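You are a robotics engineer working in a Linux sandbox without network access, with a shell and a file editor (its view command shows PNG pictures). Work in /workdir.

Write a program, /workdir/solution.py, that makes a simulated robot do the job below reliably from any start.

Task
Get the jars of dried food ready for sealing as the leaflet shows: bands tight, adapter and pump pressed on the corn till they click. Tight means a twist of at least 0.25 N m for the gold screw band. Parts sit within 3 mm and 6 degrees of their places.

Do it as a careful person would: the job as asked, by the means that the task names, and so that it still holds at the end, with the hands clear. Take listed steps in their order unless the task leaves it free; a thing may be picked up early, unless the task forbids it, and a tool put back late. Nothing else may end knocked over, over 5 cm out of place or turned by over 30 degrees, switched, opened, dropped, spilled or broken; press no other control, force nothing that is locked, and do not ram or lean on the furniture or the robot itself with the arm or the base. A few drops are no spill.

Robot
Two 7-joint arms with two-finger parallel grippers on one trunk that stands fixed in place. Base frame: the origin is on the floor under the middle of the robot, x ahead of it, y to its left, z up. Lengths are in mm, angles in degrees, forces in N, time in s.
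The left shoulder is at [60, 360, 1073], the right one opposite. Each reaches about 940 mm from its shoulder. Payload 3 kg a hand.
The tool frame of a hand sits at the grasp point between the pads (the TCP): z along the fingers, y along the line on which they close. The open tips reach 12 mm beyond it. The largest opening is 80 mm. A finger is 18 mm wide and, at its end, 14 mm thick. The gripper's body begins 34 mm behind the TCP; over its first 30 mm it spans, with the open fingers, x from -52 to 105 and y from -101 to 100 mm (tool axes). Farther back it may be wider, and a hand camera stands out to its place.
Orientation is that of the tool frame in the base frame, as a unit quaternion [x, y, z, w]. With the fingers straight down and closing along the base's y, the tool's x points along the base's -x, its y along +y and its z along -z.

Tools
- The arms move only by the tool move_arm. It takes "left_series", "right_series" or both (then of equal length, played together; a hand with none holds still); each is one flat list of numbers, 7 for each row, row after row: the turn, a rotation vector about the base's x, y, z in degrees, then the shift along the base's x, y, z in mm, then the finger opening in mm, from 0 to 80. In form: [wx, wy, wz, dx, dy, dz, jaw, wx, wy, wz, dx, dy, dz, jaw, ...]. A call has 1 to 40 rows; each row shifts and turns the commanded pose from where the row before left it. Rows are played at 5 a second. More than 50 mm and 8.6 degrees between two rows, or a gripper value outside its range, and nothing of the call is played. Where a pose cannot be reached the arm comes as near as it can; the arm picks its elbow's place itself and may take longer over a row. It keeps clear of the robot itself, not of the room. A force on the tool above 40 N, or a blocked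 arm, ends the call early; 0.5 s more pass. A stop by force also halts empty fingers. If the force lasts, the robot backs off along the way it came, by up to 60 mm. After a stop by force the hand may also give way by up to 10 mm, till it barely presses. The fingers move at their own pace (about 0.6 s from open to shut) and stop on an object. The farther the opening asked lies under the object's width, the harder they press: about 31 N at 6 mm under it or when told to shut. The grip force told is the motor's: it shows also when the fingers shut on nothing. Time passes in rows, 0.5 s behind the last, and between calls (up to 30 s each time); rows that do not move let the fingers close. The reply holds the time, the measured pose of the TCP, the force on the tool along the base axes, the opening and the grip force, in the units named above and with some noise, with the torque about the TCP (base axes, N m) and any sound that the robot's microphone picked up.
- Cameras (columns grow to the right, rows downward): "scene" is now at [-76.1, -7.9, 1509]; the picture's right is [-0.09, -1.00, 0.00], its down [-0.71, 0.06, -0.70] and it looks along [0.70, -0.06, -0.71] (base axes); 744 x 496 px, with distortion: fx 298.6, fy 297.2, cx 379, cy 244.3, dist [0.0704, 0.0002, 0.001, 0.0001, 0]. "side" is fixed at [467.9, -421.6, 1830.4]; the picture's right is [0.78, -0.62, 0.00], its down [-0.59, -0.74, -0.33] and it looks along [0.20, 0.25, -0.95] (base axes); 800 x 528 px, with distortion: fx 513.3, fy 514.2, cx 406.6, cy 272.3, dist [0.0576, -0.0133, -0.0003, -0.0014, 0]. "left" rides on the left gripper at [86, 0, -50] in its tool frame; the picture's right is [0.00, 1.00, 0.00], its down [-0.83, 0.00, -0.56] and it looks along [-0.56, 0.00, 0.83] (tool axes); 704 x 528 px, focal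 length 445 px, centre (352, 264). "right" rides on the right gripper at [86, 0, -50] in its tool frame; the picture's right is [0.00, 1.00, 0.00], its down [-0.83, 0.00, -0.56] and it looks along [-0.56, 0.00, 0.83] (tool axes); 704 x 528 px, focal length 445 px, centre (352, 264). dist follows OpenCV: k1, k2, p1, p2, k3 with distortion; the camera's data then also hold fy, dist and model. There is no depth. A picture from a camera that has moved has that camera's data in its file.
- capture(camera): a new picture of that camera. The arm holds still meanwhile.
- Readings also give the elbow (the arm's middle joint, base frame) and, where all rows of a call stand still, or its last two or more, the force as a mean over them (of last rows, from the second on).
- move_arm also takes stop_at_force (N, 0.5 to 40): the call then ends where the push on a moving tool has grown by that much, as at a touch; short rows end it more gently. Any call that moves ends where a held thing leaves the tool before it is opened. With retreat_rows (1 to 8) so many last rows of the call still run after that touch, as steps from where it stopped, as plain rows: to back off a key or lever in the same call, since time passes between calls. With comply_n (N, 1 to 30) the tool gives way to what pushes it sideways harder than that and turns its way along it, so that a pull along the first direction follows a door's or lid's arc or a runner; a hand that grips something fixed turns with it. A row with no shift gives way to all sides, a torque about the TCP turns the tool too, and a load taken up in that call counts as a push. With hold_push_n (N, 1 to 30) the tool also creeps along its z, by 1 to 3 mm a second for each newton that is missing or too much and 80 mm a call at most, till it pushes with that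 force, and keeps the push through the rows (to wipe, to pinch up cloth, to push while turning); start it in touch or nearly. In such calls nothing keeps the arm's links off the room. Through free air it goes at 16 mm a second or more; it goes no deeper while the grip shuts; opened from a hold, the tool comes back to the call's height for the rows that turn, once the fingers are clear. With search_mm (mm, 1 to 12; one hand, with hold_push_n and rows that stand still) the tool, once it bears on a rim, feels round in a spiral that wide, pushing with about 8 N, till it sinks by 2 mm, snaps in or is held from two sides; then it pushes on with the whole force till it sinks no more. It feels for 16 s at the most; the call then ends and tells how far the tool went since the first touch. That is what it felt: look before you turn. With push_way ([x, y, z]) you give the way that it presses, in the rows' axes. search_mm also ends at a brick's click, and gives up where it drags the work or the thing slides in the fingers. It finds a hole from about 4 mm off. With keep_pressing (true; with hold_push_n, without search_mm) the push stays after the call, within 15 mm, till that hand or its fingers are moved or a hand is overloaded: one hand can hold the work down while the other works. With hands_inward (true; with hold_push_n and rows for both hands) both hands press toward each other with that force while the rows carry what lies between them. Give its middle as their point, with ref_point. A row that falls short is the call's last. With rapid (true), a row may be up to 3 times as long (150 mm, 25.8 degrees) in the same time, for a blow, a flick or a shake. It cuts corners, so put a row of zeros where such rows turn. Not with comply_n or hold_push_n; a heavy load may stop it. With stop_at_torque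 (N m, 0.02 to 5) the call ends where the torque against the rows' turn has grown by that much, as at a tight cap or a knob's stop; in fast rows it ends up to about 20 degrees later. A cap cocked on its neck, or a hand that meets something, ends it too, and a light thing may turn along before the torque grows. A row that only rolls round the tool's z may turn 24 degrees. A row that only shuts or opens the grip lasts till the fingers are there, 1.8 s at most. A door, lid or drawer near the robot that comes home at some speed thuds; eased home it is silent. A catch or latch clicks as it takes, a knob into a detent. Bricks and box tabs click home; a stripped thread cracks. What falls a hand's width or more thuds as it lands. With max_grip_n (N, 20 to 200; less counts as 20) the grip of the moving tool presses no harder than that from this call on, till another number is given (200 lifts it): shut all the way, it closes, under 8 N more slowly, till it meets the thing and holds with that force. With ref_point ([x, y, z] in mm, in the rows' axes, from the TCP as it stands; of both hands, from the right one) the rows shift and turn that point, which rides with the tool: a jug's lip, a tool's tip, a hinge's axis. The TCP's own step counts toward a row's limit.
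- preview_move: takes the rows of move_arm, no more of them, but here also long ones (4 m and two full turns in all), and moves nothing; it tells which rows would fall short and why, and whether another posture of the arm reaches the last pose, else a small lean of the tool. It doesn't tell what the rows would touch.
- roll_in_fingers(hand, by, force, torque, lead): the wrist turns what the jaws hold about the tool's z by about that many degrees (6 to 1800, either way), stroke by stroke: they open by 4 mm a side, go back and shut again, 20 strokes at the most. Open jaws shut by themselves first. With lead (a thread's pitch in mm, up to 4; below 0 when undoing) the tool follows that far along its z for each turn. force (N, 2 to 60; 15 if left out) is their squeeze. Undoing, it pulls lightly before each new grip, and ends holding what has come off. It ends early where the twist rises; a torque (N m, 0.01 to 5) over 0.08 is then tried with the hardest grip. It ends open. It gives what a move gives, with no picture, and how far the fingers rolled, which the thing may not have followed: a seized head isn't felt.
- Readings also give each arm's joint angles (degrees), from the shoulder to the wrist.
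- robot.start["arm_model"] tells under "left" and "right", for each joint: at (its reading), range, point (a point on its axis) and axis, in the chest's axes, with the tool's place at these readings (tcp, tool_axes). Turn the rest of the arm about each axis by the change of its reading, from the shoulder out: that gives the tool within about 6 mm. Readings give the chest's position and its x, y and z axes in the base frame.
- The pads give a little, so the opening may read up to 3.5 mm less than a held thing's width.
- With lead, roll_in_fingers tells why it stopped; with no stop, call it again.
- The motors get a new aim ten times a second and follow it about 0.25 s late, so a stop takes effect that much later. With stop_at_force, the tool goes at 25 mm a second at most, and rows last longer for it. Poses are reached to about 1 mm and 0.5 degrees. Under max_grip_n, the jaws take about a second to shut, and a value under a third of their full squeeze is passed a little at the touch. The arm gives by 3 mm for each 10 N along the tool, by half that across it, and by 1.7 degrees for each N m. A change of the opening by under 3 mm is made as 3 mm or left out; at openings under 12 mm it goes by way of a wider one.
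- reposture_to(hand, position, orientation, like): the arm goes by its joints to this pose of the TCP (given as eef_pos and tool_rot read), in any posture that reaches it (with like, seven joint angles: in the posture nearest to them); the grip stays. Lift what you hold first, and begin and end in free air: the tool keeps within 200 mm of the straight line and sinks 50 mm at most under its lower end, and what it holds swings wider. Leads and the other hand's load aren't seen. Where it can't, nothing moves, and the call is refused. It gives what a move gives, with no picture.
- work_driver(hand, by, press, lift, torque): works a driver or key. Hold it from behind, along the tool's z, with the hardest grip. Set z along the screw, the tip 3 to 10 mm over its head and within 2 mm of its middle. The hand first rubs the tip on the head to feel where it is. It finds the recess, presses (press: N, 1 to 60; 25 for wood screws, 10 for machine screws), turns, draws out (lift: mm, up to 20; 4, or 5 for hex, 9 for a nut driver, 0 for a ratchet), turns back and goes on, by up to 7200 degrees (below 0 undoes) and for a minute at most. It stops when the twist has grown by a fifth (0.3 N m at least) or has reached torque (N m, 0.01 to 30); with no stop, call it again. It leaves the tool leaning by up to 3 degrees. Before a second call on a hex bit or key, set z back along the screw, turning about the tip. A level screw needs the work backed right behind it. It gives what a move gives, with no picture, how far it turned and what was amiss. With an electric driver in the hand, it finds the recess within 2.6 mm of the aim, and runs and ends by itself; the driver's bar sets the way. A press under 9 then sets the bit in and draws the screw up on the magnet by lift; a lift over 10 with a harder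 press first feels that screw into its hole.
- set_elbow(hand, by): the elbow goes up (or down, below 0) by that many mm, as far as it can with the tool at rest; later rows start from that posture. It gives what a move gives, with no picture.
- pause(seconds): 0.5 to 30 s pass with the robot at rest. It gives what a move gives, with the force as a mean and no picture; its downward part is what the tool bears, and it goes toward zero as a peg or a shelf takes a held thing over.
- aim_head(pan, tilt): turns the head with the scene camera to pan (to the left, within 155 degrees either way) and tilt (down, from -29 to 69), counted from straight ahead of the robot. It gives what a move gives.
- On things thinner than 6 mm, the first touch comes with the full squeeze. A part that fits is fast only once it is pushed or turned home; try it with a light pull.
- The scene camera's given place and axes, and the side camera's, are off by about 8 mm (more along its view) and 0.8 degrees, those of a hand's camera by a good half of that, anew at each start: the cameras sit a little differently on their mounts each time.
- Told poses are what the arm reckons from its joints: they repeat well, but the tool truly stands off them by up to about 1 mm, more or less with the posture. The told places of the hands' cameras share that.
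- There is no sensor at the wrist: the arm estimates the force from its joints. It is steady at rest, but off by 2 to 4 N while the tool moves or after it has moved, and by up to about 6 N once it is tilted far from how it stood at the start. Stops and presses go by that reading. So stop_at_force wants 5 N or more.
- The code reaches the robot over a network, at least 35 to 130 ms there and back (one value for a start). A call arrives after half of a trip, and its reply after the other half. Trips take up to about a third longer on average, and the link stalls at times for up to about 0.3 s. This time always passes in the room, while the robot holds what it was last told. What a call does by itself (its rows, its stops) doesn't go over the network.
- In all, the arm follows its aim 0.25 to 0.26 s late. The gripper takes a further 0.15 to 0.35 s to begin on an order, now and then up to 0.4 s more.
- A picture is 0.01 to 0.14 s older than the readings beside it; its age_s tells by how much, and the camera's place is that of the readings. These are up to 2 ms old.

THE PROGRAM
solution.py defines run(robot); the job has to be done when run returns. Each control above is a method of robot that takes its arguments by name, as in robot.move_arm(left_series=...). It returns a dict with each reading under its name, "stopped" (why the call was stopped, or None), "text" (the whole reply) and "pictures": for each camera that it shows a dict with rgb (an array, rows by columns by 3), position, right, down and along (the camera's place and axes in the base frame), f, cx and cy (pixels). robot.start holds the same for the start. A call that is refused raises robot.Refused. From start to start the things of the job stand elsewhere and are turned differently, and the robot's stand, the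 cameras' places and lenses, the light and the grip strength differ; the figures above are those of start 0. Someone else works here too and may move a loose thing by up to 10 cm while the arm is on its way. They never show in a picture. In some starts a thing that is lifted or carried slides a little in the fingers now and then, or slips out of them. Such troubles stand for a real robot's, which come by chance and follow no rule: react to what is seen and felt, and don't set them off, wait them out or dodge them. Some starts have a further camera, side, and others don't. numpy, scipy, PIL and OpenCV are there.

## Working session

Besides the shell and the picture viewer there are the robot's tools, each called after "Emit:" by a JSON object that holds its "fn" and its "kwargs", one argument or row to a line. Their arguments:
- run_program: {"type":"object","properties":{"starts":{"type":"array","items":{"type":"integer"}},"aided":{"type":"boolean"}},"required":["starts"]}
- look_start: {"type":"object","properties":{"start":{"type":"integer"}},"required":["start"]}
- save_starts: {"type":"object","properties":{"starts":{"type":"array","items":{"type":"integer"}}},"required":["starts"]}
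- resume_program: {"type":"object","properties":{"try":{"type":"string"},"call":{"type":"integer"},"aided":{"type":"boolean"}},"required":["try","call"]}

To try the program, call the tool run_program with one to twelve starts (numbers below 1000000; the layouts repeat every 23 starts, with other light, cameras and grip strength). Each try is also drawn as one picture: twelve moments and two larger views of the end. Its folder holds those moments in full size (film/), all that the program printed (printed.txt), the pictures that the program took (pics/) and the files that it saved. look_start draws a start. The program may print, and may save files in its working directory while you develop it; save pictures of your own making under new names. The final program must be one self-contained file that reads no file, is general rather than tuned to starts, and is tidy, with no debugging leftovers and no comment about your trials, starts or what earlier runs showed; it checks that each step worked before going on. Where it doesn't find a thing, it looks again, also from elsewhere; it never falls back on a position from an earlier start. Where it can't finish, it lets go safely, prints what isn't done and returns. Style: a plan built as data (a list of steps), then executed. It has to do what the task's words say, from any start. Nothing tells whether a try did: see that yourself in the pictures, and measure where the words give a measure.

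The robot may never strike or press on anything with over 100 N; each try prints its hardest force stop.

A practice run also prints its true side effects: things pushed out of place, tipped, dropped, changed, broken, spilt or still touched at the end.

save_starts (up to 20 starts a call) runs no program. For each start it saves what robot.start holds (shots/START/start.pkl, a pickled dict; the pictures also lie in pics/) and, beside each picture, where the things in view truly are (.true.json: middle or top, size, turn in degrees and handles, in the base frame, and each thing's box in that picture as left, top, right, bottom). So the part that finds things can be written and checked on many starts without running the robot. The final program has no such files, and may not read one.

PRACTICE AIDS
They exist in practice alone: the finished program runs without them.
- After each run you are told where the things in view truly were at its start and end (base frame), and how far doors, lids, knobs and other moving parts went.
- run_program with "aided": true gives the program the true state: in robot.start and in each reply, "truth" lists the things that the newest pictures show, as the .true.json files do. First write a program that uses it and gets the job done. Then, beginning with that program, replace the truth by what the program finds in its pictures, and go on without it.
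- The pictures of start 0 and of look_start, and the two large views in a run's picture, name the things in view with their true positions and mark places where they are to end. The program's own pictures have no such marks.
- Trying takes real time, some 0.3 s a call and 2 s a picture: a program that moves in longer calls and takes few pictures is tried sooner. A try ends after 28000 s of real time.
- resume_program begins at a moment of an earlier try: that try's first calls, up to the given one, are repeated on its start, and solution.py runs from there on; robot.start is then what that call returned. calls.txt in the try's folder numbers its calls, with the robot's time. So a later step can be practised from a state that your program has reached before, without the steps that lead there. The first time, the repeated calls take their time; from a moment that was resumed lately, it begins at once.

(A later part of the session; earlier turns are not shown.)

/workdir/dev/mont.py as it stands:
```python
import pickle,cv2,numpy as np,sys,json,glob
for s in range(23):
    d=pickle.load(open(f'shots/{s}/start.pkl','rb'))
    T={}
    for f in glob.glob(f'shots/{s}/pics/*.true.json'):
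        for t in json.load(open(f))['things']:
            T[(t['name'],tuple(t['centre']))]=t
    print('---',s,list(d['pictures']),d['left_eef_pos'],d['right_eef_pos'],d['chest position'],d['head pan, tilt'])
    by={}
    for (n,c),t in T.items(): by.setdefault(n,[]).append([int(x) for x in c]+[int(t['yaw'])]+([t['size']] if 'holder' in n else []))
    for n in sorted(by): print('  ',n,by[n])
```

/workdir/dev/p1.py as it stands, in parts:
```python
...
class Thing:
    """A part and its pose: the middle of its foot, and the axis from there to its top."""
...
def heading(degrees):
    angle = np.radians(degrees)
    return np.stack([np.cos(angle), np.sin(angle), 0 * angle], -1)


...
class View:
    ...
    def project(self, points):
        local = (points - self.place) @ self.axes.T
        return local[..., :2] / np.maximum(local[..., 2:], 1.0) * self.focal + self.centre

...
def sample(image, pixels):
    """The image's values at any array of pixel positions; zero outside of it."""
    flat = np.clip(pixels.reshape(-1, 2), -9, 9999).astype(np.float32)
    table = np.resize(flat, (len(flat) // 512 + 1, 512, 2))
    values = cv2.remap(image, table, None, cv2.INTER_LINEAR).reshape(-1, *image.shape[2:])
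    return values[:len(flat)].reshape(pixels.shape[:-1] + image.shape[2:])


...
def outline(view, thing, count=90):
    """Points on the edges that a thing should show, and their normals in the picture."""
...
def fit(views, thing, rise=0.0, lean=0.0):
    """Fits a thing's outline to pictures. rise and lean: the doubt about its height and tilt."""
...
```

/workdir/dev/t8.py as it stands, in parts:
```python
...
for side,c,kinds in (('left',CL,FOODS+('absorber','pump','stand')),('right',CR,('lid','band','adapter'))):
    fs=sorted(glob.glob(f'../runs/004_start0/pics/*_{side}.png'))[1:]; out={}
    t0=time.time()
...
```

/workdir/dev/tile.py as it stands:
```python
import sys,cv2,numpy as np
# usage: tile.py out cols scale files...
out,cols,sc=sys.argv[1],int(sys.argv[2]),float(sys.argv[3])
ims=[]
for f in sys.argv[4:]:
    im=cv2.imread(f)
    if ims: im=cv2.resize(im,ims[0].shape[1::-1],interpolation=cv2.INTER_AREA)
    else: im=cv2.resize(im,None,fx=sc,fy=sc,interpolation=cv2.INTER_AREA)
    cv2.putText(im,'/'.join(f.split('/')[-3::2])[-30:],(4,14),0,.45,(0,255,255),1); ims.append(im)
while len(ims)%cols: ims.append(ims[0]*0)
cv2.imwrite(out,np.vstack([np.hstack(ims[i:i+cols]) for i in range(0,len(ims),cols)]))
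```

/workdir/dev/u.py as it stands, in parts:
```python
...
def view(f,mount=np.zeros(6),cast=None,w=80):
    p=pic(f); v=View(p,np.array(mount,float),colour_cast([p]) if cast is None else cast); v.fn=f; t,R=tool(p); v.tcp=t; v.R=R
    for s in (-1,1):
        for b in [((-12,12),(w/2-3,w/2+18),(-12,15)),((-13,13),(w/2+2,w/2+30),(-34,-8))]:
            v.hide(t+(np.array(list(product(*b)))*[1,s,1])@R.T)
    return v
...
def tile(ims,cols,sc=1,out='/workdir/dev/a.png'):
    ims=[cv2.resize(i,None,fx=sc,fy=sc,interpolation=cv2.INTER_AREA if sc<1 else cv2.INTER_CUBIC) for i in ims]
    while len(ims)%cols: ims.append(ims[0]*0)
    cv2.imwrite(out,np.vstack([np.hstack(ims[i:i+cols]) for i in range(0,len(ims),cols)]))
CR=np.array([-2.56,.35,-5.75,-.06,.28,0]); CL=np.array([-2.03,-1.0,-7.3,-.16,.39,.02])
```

View /workdir/dev/leaf.png

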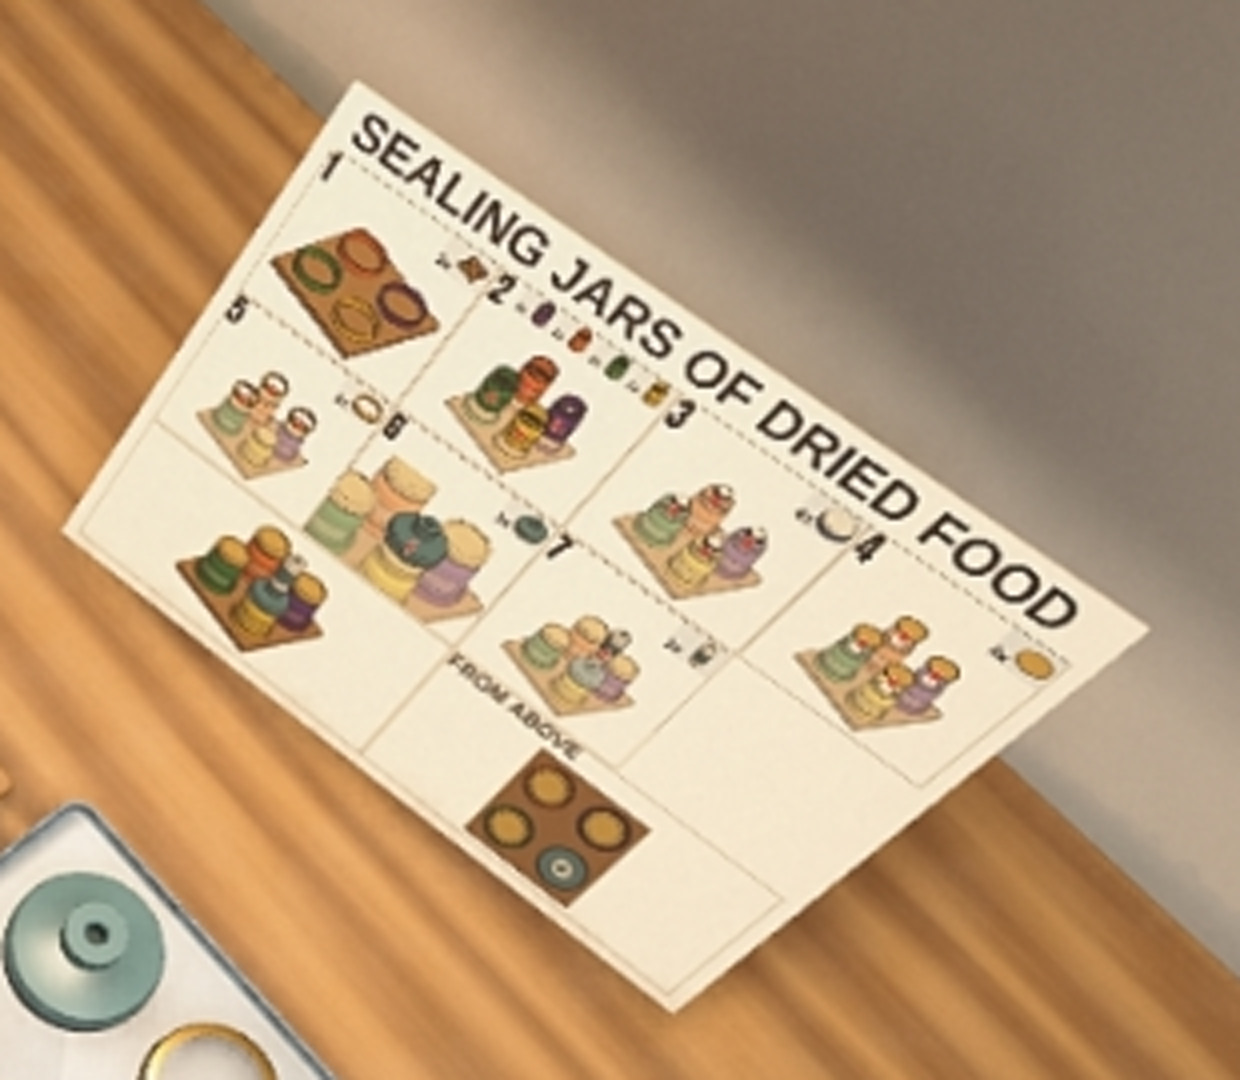

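```bash
cd /workdir && python3 dev/mont.py | sed 's/jar of dried //; s/gold jar //; s/gold screw //; s/oxygen //' | tr -d ' ' | tr '\n' ' ' | sed 's/---/\n/g' | sed "s/'scene','right','left'//"
```

```text
0[,'side'][527.6,106.1,1050.3][430.8,-303.6,1081.5][-0.1,0.0,1073.0][-5.1,45.4] lid[[591,-325,758,-90],[591,-425,758,-90],[695,-325,758,-90],[695,-425,758,-90]] band[[591,-525,753,-90],[695,-525,753,-90],[801,-437,753,-80]] jarholder[[724,-129,758,-1,[224.0,230.0,37.0]]] beets[[695,185,793,-90]] carrots[[695,85,793,-90]] corn[[591,85,793,-90]] peas[[571,185,793,-165]] absorber[[580,290,752,-90],[668,317,752,-152],[770,214,752,8],[884,197,748,-153]] 
1[,'side'][677.0,115.5,1062.9][457.9,-259.2,1018.6][-0.0,0.2,1072.9][-16.1,47.6] lid[[572,-377,758,-89],[573,-477,758,-89],[676,-376,758,-89],[677,-476,758,-89]] band[[574,-577,753,-89],[678,-576,753,-89],[780,-527,753,-7]] jarholder[[738,-176,758,-87,[224.0,230.0,37.0]]] beets[[695,135,793,-90]] carrots[[695,35,793,-90]] corn[[591,35,793,-90]] peas[[591,135,793,-90]] absorber[[510,96,748,-87],[633,250,752,-117],[749,207,752,-87],[830,243,752,-145]] 
2[,'side'][599.8,271.9,1066.2][645.3,-270.5,1063.0][0.0,0.1,1073.1][-1.9,44.8] lid[[566,-280,758,-86],[573,-380,758,-86],[670,-273,758,-86],[677,-373,758,-86]] band[[580,-480,753,-86],[684,-472,753,-86],[799,-463,753,1]] jarholder[[730,-65,758,-90,[224.0,230.0,37.0]]] beets[[695,235,793,-90]] carrots[[706,123,793,17]] corn[[591,135,793,-90]] peas[[591,235,793,-90]] absorber[[578,361,752,66],[664,313,752,104],[769,353,752,14],[837,313,752,28]] 
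3[,'side'][407.5,50.6,1088.5][441.5,-265.6,1092.8][0.0,-0.0,1073.1][-14.2,46.1] lid[[592,-371,758,-92],[589,-471,758,-92],[696,-374,758,-92],[693,-474,758,-92]] band[[586,-571,753,-92],[690,-574,753,-92],[803,-533,753,-167]] jarholder[[709,-174,758,-84,[224.0,230.0,37.0]]] beets[[695,135,793,-90]] carrots[[695,35,793,-90]] corn[[591,35,793,-90]] peas[[591,135,793,-90]] absorber[[510,120,748,-62],[579,224,752,-93],[720,240,752,-90],[820,221,752,59]] 
4[,'side'][519.4,260.7,1059.5][487.6,-171.5,993.5][-0.1,-0.0,1073.0][-2.1,46.2] lid[[588,-217,758,-93],[582,-317,758,-93],[692,-223,758,-93],[686,-323,758,-93]] band[[576,-417,753,-93],[680,-423,753,-93],[791,-422,753,42]] jarholder[[698,-13,758,176,[224.0,230.0,37.0]]] beets[[695,285,793,-90]] carrots[[695,185,793,-90]] corn[[570,188,793,-93]] peas[[591,285,793,-90]] absorber[[580,390,752,-90],[650,390,752,-90],[778,304,752,-131],[837,382,752,126]] 
5[,'side'][495.0,206.9,1085.8][491.0,-207.8,1069.5][-0.1,-0.0,1072.9][5.6,45.5] lid[[612,-177,758,-89],[613,-277,758,-89],[716,-176,758,-89],[717,-276,758,-89]] band[[596,-377,753,-119],[718,-376,753,-89],[822,-374,753,-89]] jarholder[[742,28,758,-97,[224.0,230.0,37.0]]] beets[[745,335,793,-90]] carrots[[745,235,793,-90]] corn[[641,235,793,-90]] peas[[641,335,793,-90]] absorber[[557,457,748,50],[658,426,752,124],[760,425,752,8],[848,407,752,83]] 
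6[,'side'][556.7,211.2,1029.4][604.9,-315.4,1040.5][0.0,0.2,1073.1][1.3,45.7] lid[[541,-225,758,-90],[541,-325,758,-90],[645,-225,758,-90],[645,-325,758,-90]] band[[541,-425,753,-90],[645,-425,753,-90],[749,-425,753,-90]] jarholder[[711,-22,758,-93,[224.0,230.0,37.0]]] beets[[648,294,793,-92]] carrots[[644,194,793,-92]] corn[[540,198,793,-92]] peas[[544,298,793,-92]] absorber[[509,412,752,157],[604,388,752,-105],[677,398,752,-92],[747,395,752,-92]] 
7[,'side'][491.5,263.7,988.4][600.1,-308.3,1049.3][0.1,-0.1,1073.0][-2.9,44.1] lid[[651,-216,758,-90],[650,-316,758,-90],[755,-217,758,-90],[754,-317,758,-90]] band[[650,-416,753,-90],[754,-417,753,-90],[858,-418,753,-90]] jarholder[[729,-15,758,-84,[224.0,230.0,37.0]]] beets[[749,301,793,-88]] carrots[[753,201,793,-88]] corn[[656,214,793,98]] peas[[646,317,793,43]] absorber[[603,429,752,-6],[673,406,752,-102],[770,407,752,-88],[882,325,752,-136]] 
8[,'side'][518.2,207.5,1041.0][585.8,-303.9,1069.4][-0.1,0.0,1073.1][-0.5,45.7] lid[[521,-227,758,-89],[522,-327,758,-89],[625,-226,758,-89],[626,-326,758,-89]] band[[523,-427,753,-89],[627,-426,753,-89],[715,-387,753,-83]] jarholder[[693,-29,758,-92,[224.0,230.0,37.0]]] beets[[645,285,793,-90]] carrots[[645,185,793,-90]] corn[[541,185,793,-90]] peas[[541,285,793,-90]] absorber[[526,411,752,-61],[617,404,752,-12],[676,370,752,167],[771,380,752,-63]] 
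9[,'side'][489.2,248.3,1092.2][522.0,-183.0,1030.2][-0.0,-0.0,1073.3][1.7,45.7] lid[[574,-177,758,-88],[578,-277,758,-88],[678,-173,758,-88],[682,-273,758,-88]] band[[581,-377,753,-88],[685,-373,753,-88],[783,-309,753,-46]] jarholder[[729,35,758,-100,[224.0,230.0,37.0]]] beets[[705,341,793,-88]] carrots[[708,241,793,-88]] corn[[604,238,793,-88]] peas[[614,339,793,-98]] absorber[[596,462,752,77],[665,429,752,136],[737,475,752,97],[829,431,752,154]] 
10[,'side'][577.8,168.4,1090.1][513.5,-347.0,1046.0][-0.1,0.0,1073.1][-6.0,43.5] lid[[634,-361,758,-93],[629,-461,758,-93],[738,-366,758,-93],[733,-466,758,-93]] band[[624,-561,753,-93],[728,-566,753,-93],[832,-571,753,-93]] jarholder[[765,-159,758,-89,[224.0,230.0,37.0]]] beets[[743,143,793,-88]] carrots[[747,43,793,-88]] corn[[643,39,793,-88]] peas[[639,139,793,-88]] absorber[[594,262,752,-60],[694,246,752,-88],[782,276,752,-103],[869,187,752,-59]] 
11[,'side'][534.5,223.0,1083.0][463.3,-268.2,990.1][0.1,0.0,1072.9][-4.7,44.8] lid[[602,-279,758,-89],[604,-379,758,-89],[706,-276,758,-89],[708,-376,758,-89]] band[[607,-479,753,-89],[711,-476,753,-89],[815,-473,753,-89]] jarholder[[685,-70,758,-84,[224.0,230.0,37.0]]] beets[[695,235,793,-90]] carrots[[695,135,793,-90]] corn[[591,135,793,-90]] peas[[591,235,793,-90]] absorber[[559,356,752,108],[620,361,752,87],[762,343,752,-163],[812,273,752,-8]] 
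12[,'side'][596.9,263.6,1002.8][454.8,-250.6,1025.9][-0.1,0.0,1073.0][-4.5,44.7] lid[[593,-268,758,-91],[590,-368,758,-91],[697,-271,758,-91],[694,-371,758,-91]] band[[588,-468,753,-91],[692,-471,753,-91],[808,-396,753,-20]] jarholder[[757,-74,758,-177,[224.0,230.0,37.0]]] beets[[698,238,793,-91]] carrots[[696,138,793,-91]] corn[[592,140,793,-91]] peas[[594,240,793,-91]] absorber[[568,320,752,-123],[654,344,752,-91],[716,359,752,-13],[784,254,752,-96]] 
13[,'side'][559.6,211.4,1047.0][553.6,-351.1,1053.8][0.0,-0.1,1073.2][-6.7,44.2] lid[[636,-309,758,-92],[632,-409,758,-92],[740,-313,758,-92],[736,-413,758,-92]] band[[628,-509,753,-92],[727,-502,753,74],[836,-517,753,-92]] jarholder[[817,-123,758,-90,[224.0,230.0,37.0]]] beets[[745,185,793,-90]] carrots[[745,85,793,-90]] corn[[641,85,793,-90]] peas[[641,185,793,-90]] absorber[[605,307,752,-130],[703,263,752,-11],[771,263,752,20],[858,220,752,-162]] 
14[,'side'][565.9,278.5,995.8][464.5,-245.0,1085.8][0.0,0.0,1073.0][-4.6,49.0] lid[[595,-266,758,-89],[596,-366,758,-89],[699,-265,758,-89],[700,-365,758,-89]] band[[597,-466,753,-89],[701,-465,753,-89],[826,-411,753,58]] jarholder[[740,-66,758,-176,[224.0,230.0,37.0]]] beets[[709,241,793,-91]] carrots[[708,141,793,-91]] corn[[604,143,793,-91]] peas[[605,243,793,-91]] absorber[[588,333,752,-173],[665,366,752,-67],[736,346,752,-91],[815,285,752,-128]] 
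15[,'side'][546.1,214.0,988.7][465.2,-247.7,1078.5][-0.1,-0.1,1073.0][-7.1,46.3] lid[[598,-262,758,-92],[595,-362,758,-92],[702,-266,758,-92],[699,-366,758,-92]] band[[591,-462,753,-92],[695,-466,753,-92],[817,-395,753,66]] jarholder[[740,-67,758,-94,[224.0,230.0,37.0]]] beets[[694,274,793,170]] carrots[[695,135,793,-90]] corn[[591,135,793,-90]] peas[[569,263,793,-105]] absorber[[580,340,752,-90],[656,366,752,-149],[756,356,752,-39],[821,334,752,-172]] 
16[,'side'][478.9,75.5,1022.9][496.4,-264.7,1030.3][0.1,0.1,1073.0][-9.6,43.7] lid[[641,-375,758,-90],[641,-475,758,-90],[745,-375,758,-90],[745,-475,758,-90]] band[[641,-575,753,-90],[745,-575,753,-90],[835,-523,753,-170]] jarholder[[775,-177,758,-95,[224.0,230.0,37.0]]] beets[[754,174,793,180]] carrots[[757,45,793,-86]] corn[[654,38,793,-86]] peas[[647,138,793,-86]] absorber[[622,210,752,-28],[664,271,752,-173],[768,251,752,-86],[864,259,752,154]] 
17[,'side'][649.7,203.4,1024.3][539.6,-312.3,1037.1][0.1,-0.0,1073.2][-2.6,46.8] lid[[602,-277,758,-87],[608,-377,758,-87],[706,-271,758,-87],[711,-371,758,-87]] band[[613,-476,753,-87],[717,-470,753,-87],[826,-384,753,-132]] jarholder[[620,-68,758,-176,[224.0,230.0,37.0]]] beets[[695,235,793,-90]] carrots[[695,135,793,-90]] corn[[591,135,793,-90]] peas[[605,229,793,-6]] absorber[[576,312,752,160],[634,317,752,99],[776,281,752,-176],[837,338,752,-155]] 
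18[,'side'][483.3,199.1,1063.2][520.2,-203.4,1084.0][0.0,-0.1,1073.0][-1.3,43.7] lid[[641,-275,758,-90],[641,-375,758,-90],[745,-275,758,-90],[745,-375,758,-90]] band[[641,-475,753,-90],[745,-475,753,-90],[840,-426,753,173]] jarholder[[767,-93,758,-90,[224.0,230.0,37.0]]] beets[[745,235,793,-78]] carrots[[766,137,793,-78]] corn[[664,116,793,-78]] peas[[631,209,793,-166]] absorber[[619,330,752,168],[679,328,752,-78],[752,366,752,-23],[832,301,752,-67]] 
19[,'side'][584.3,154.2,1031.0][505.1,-246.3,1085.0][-0.0,0.0,1073.1][-2.5,42.6] lid[[641,-275,758,-90],[641,-375,758,-90],[745,-275,758,-90],[745,-375,758,-90]] band[[641,-475,753,-90],[745,-475,753,-90],[848,-460,753,5]] jarholder[[730,-70,758,-80,[224.0,230.0,37.0]]] beets[[745,235,793,-90]] carrots[[756,131,793,-112]] corn[[641,135,793,-90]] peas[[641,235,793,-90]] absorber[[612,317,752,-34],[700,340,752,-90],[822,316,752,-121],[889,319,752,79]] 
20[,'side'][662.2,198.7,1030.2][528.0,-311.2,1039.9][0.0,0.0,1073.1][-11.8,49.0] lid[[541,-325,758,-90],[541,-425,758,-90],[645,-325,758,-90],[645,-425,758,-90]] band[[541,-525,753,-90],[645,-525,753,-90],[746,-451,753,-139]] jarholder[[712,-120,758,-7,[224.0,230.0,37.0]]] beets[[645,185,793,-90]] carrots[[645,85,793,-90]] corn[[535,71,793,-109]] peas[[533,200,793,-46]] absorber[[530,290,752,-90],[588,311,752,167],[722,218,752,169],[742,301,752,-116]] 
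21[,'side'][576.4,154.6,1083.3][486.4,-267.5,1048.8][-0.0,0.0,1073.1][-5.9,46.0] lid[[586,-329,758,-88],[590,-429,758,-88],[690,-325,758,-88],[694,-425,758,-88]] band[[593,-529,753,-88],[718,-520,753,-53],[817,-525,753,93]] jarholder[[663,-117,758,-85,[224.0,230.0,37.0]]] beets[[695,185,793,-90]] carrots[[695,85,793,-90]] corn[[591,85,793,-90]] peas[[591,185,793,-90]] absorber[[512,161,748,-11],[555,317,752,20],[717,318,752,78],[787,227,752,35]] 
22[,'side'][658.9,116.9,1033.5][553.9,-334.3,1091.9][-0.0,0.0,1073.0][-4.6,44.5] lid[[621,-374,758,-86],[628,-473,758,-86],[724,-366,758,-86],[732,-465,758,-86]] band[[636,-573,753,-86],[740,-565,753,-86],[860,-511,753,-137]] jarholder[[821,-160,758,-176,[224.0,230.0,37.0]]] beets[[745,135,793,-90]] carrots[[745,35,793,-90]] corn[[641,35,793,-90]] peas[[641,135,793,-90]] absorber[[645,223,752,82],[700,240,752,-90],[759,253,752,-10],[873,252,752,110]] 
```

```bash
cd /workdir && cat runs/009_start0/calls.txt | head -12 | cut -c1-400; cat runs/009_start0/printed.txt | cut -c1-260 | head -60
```

```text
1 1.0 s move_arm
2 3.3 s move_arm
3 5.7 s move_arm
4 5.8 s capture
5 8.9 s move_arm
6 9.1 s capture
7 11.9 s move_arm
8 12.1 s capture
9 15.4 s move_arm
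10 18.6 s move_arm
11 20.1 s move_arm
12 21.9 s move_arm
[ 520.   129.9 1049.8] [ 0.53995815  0.54095808 -0.45496474  0.45696459]
grip [591.   85.4 840.6] [ -0.1  -0.2 -30. ] F [0.  0.  0.8] T [-0.12  0.17  0.06] w 65.2 31.7 []
lift [590.4  85.6 958.9] [ -0.2   0.  -30. ] F [-0.8  2.  -3. ] T [-0.3  -0.05  0.06] w 65.2 30.8 []
   [('d corn', [590.0, 85.0, 911.0], -90.0, 0)]
down [668.  -67.1 855.7] [ -0.2   0.1 -29.9] F [-0.9  0.  -1.4] T [-0.11 -0.15  0.14] w 65.2 31.2 ["stopped in row 11 (left hand): the force on the tool changed by as much as was asked; the commanded pose now lies on the row's line, as far along as the tool go
grip [668.1 -67.1 855.9] [ -0.3   0.1 -30. ] F [-1.3 -0.5  1. ] T [-0.11 -0.05  0.14] w 80.1 0.0 []
   [('d corn', [668.0, -68.0, 808.0], -90.0, 0)]
grip [668.8 -68.2 829.3] [ -0.1  -0.1 -30.4] F [-1.8 -0.3  0. ] T [-0.12  0.    0.13] w 72.2 31.1 []
lift [668.1 -67.7 960. ] [ -0.2   0.1 -29.9] F [-0.2  0.1 -1.9] T [-0.08  0.06  0.11] w 72.2 31.2 []
   [('d corn', [667.0, -68.0, 939.0], -89.0, 0)]
down [669.  -68.3 829.3] [  0.1   0.2 -30.1] F [-1.3  0.3 -1.3] T [ 0.   -0.12  0.26] w 72.2 30.9 ["stopped in row 12 (left hand): the force on the tool changed by as much as was asked; the commanded pose now lies on the row's line, as far along as the tool go
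grip [669.1 -68.3 829.5] [  0.1   0.2 -30.1] F [-1.3  0.4  1.4] T [-0.17  0.    0.32] w 80.1 0.1 []
   [('d corn', [668.0, -68.0, 808.0], -89.0, 0)]
grip [ 591.6 -324.8  758.8] [ 0.1  0.  45.2] F [ 0.5 -0.3  0. ] T [-0.07  0.05  0.05] w 65.8 31.0 []
   [('ar lid', [590.0, -325.0, 919.0], -90.0, 1)]
lid down [669.4 -67.4 865.2] [-0.2  0.2 44.9] F [ 0.2  1.3 -1.8] T [-0.21 -0.06 -0.14] w 66.1 31.2 ["stopped in row 8 (right hand): the force on the tool changed by as much as was asked; the commanded pose now lies on the row's line, as far along as the tool g
grip [669.4 -67.2 866.2] [-0.2  0.2 44.9] F [ 0.5  1.5 -0.4] T [-0.24  0.07 -0.17] w 80.1 0.2 []
   [('d corn', [668.0, -68.0, 808.0], -89.0, 0), ('ar lid', [668.0, -68.0, 857.0], -90.0, 0)]
grip [ 799.2 -339.6  790.3] [-0.2  0.2  0.2] F [ 1.2 -0.1  0.4] T [ 0.09 -0.1  -0.13] w 33.6 31.0 []
ad down [668.7 -67.1 897.4] [ 0.3 -0.3  0.1] F [-0.3  0.7 -1. ] T [ 0.04 -0.11  0.08] w 33.6 31.0 ["stopped in row 11 (right hand): the force on the tool changed by as much as was asked; the commanded pose now lies on the row's line, as far along as the tool g
push10 [669.  -67.  893.8] [ 0.3 -0.3  0.1] F [-1.9 -0.7  8.5] T [-0.23 -0.03  0.05] w 33.6 31.2 []
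push15 [669.6 -66.8 892.8] [ 0.3 -0.5  0.1] F [-3.9 -0.9 14.1] T [-0.26  0.03  0.03] w 33.6 31.3 []
push20 [670.1 -66.8 891.4] [ 0.3 -0.6  0.1] F [-2.   0.7 18.3] T [-0.19 -0.08  0.  ] w 33.6 31.2 []
push25 [669.9 -66.7 885.3] [ 0.1 -0.6  0.1] F [-3.8 -1.7 20.8] T [-0.11 -0.1   0.05] w 33.6 31.2 ['heard: snap']
push30 [670.3 -66.5 885.2] [-0.1 -0.7  0.2] F [-8.8 -3.6 30.8] T [-0.3   0.03  0.01] w 33.6 31.0 []
pull [669.9 -66.7 885.1] [ 0.  -0.9  0.2] F [-5.7 -2.7 25.9] T [-0.26 -0.1   0.07] w 33.6 31.4 []
   [('d corn', [669.0, -67.0, 808.0], -89.0, 0), ('ar lid', [669.0, -66.0, 857.0], -90.0, 0)]
grip [668.3 -66.9 885. ] [ 0.  -0.3 -0.2] F [ 0.2  0.7 -0.5] T [-0.08 -0.16 -0.16] w 80.1 0.1 []
   [('d corn', [669.0, -67.0, 808.0], -90.0, 0), ('ar lid', [669.0, -66.0, 857.0], -90.0, 0)]
```

```bash
cd /workdir && ls runs/004_start0/pics | grep png | tr '\n' ' '; echo; ls runs/005_start0/pics | grep png | tr '\n' ' '; echo; ls runs/009_start0/pics | grep png | tr '\n' ' '; python3 dev/tile.py dev/a.png 6 0.36 $(ls runs/004_start0/pics/*_left.png | tail -n +2) $(ls runs/004_start0/pics/*_right.png | tail -n +2)
```

```text
000_left.png 000_right.png 000_scene.png 000_side.png 003_right.png 006_right.png 008_right.png 011_right.png 013_right.png 016_right.png 019_right.png 021_right.png 024_right.png 026_right.png 028_right.png 031_right.png 033_right.png 036_right.png 038_right.png 041_right.png 044_left.png 047_left.png 049_left.png 052_left.png 054_left.png 057_left.png 059_left.png 062_left.png 064_left.png 067_left.png 069_left.png 073_left.png 075_left.png 
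000_left.png 000_right.png 000_scene.png 000_side.png 008_left.png 015_left.png 017_left.png 023_left.png 028_left.png 035_left.png 040_left.png 048_left.png 052_left.png 060_right.png 065_right.png 067_right.png 074_right.png 079_right.png 086_right.png 091_right.png 093_right.png 100_right.png 103_right.png 105_right.png 107_right.png 109_right.png 112_right.png 114_right.png 116_right.png 119_right.png 121_right.png 123_right.png 
000_left.png 000_right.png 000_scene.png 000_side.png 005_right.png 007_right.png 010_right.png 019_left.png 026_left.png 032_left.png 038_left.png 047_right.png 054_right.png 058_right.png 063_right.png 067_right.png 069_right.png 078_right.png 083_right.png 
```

View /workdir/dev/a.png

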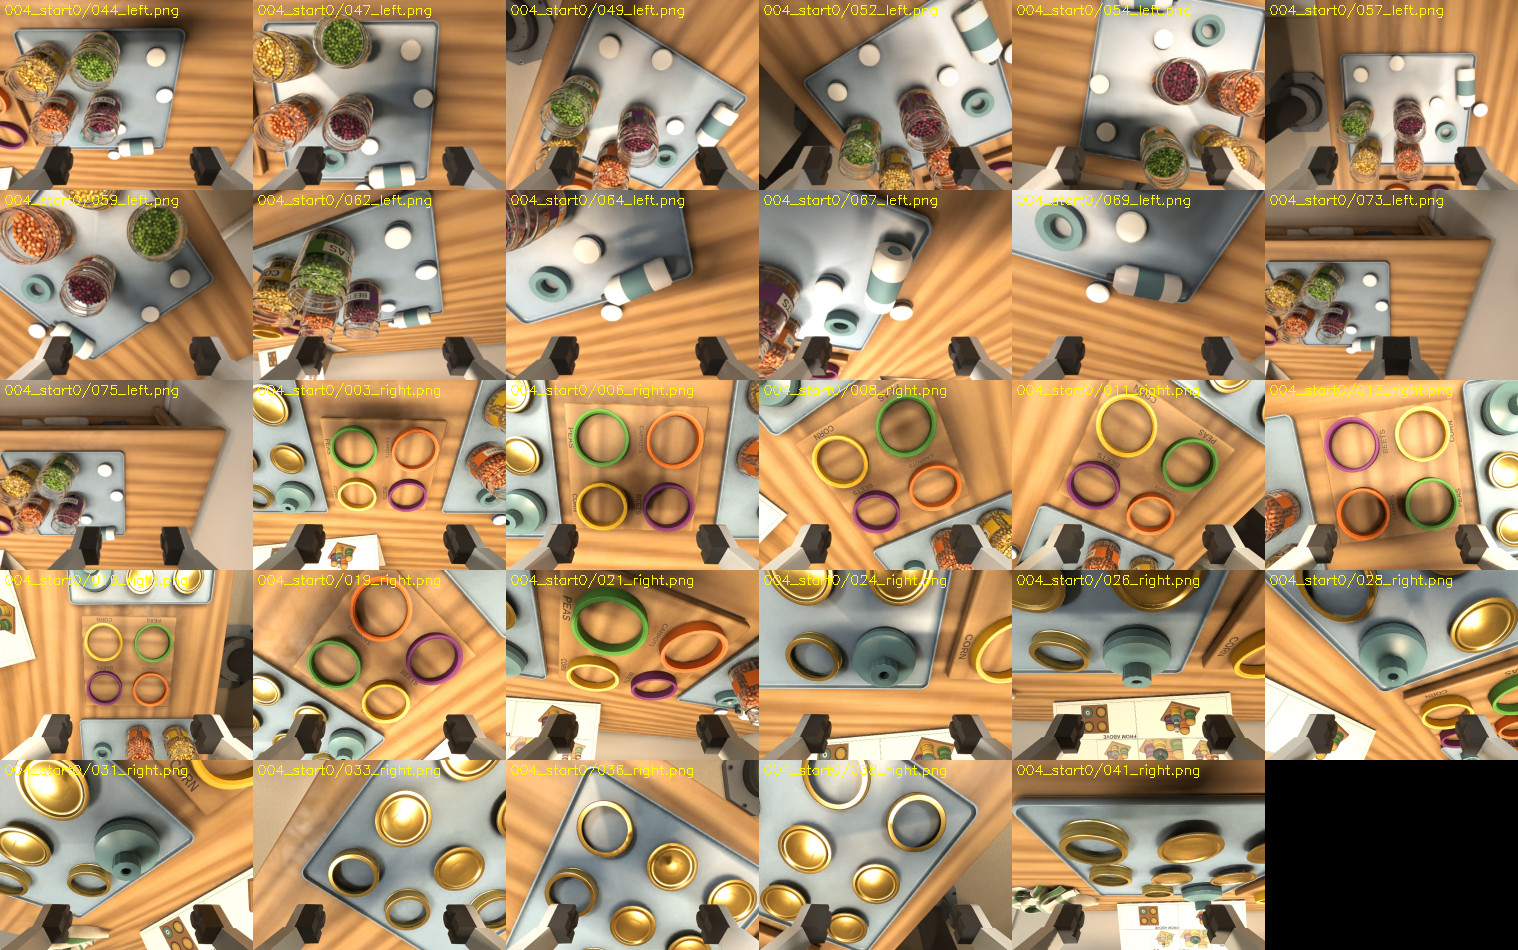

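```bash
cd /workdir/dev && cat > t9.py <<'E'
from u import *
P='../runs/004_start0/pics/'
vs=[view(P+f'{n}_right.png',CR) for n in ('033','036','038','041')]
# cross-section of the tray's right rim (y ~ -565) : y-z plane averaged over x 635..655
ims=[]
for v in vs:
    ys=np.arange(-590,-545,.1); zs=np.arange(765,735,-.1)
    Y,Z=np.meshgrid(ys,zs); acc=0
    for x in range(640,650):
        acc=acc+sample(v.rgb.astype(np.float32),v.project(np.stack([0*Y+x,Y,Z],-1)))/10
    im=acc[...,::-1].astype(np.uint8).copy()
    for z in (740,745,750,755,760): cv2.line(im,(0,int((765-z)*10)),(449,int((765-z)*10)),(0,0,255),1); cv2.putText(im,str(z),(0,int((765-z)*10)),0,.4,(0,0,0))
    ims.append(im); print(v.place)
ims.append(np.mean(ims,0).astype(np.uint8))
tile(ims,3)
vs=[view(P+f'{n}_left.png',CL) for n in ('049','052','057','064','067','069')]
t=Thing('pump',np.array([836,254,765.])-50*heading(98),heading(98))
for i in range(3): t=fit(vs,t,3,8); print(t.foot,t.axis,t.middle,t.edges,t.colour)
ims=[]
for v in vs:
    c=v.project(t.middle); s=4*np.linalg.norm(v.place-t.middle)/445
    M=np.array([[s,0,250-s*c[0]],[0,s,250-s*c[1]]]); im=cv2.warpAffine(v.rgb[...,::-1],M,(500,500),flags=cv2.INTER_CUBIC)
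    for p in v.project(outline(v,t)[0]): cv2.circle(im,tuple(((p-c)*s+250).round().astype(int).tolist()),1,(255,0,255),-1)
    ims.append(im)
tile(ims,3,out='b.png')
E
python3 t9.py
```

```text
[ 543.82 -412.61  949.48]
[ 558.56 -502.44  960.87]
[ 645.05 -546.07  948.88]
[ 440.27 -477.96  837.2 ]
[841.11 203.84 763.87] [-0.13  0.99  0.01] [834.71 253.93 764.24] 0.6879094175418947 0.9615051671862602
[841.11 203.84 763.85] [-0.13  0.99  0.01] [834.72 253.93 764.22] 0.6925782857311731 0.9615051671862602
[841.1  203.83 763.84] [-0.13  0.99  0.01] [834.72 253.93 764.22] 0.6918681369296048 0.9615051671862602
```

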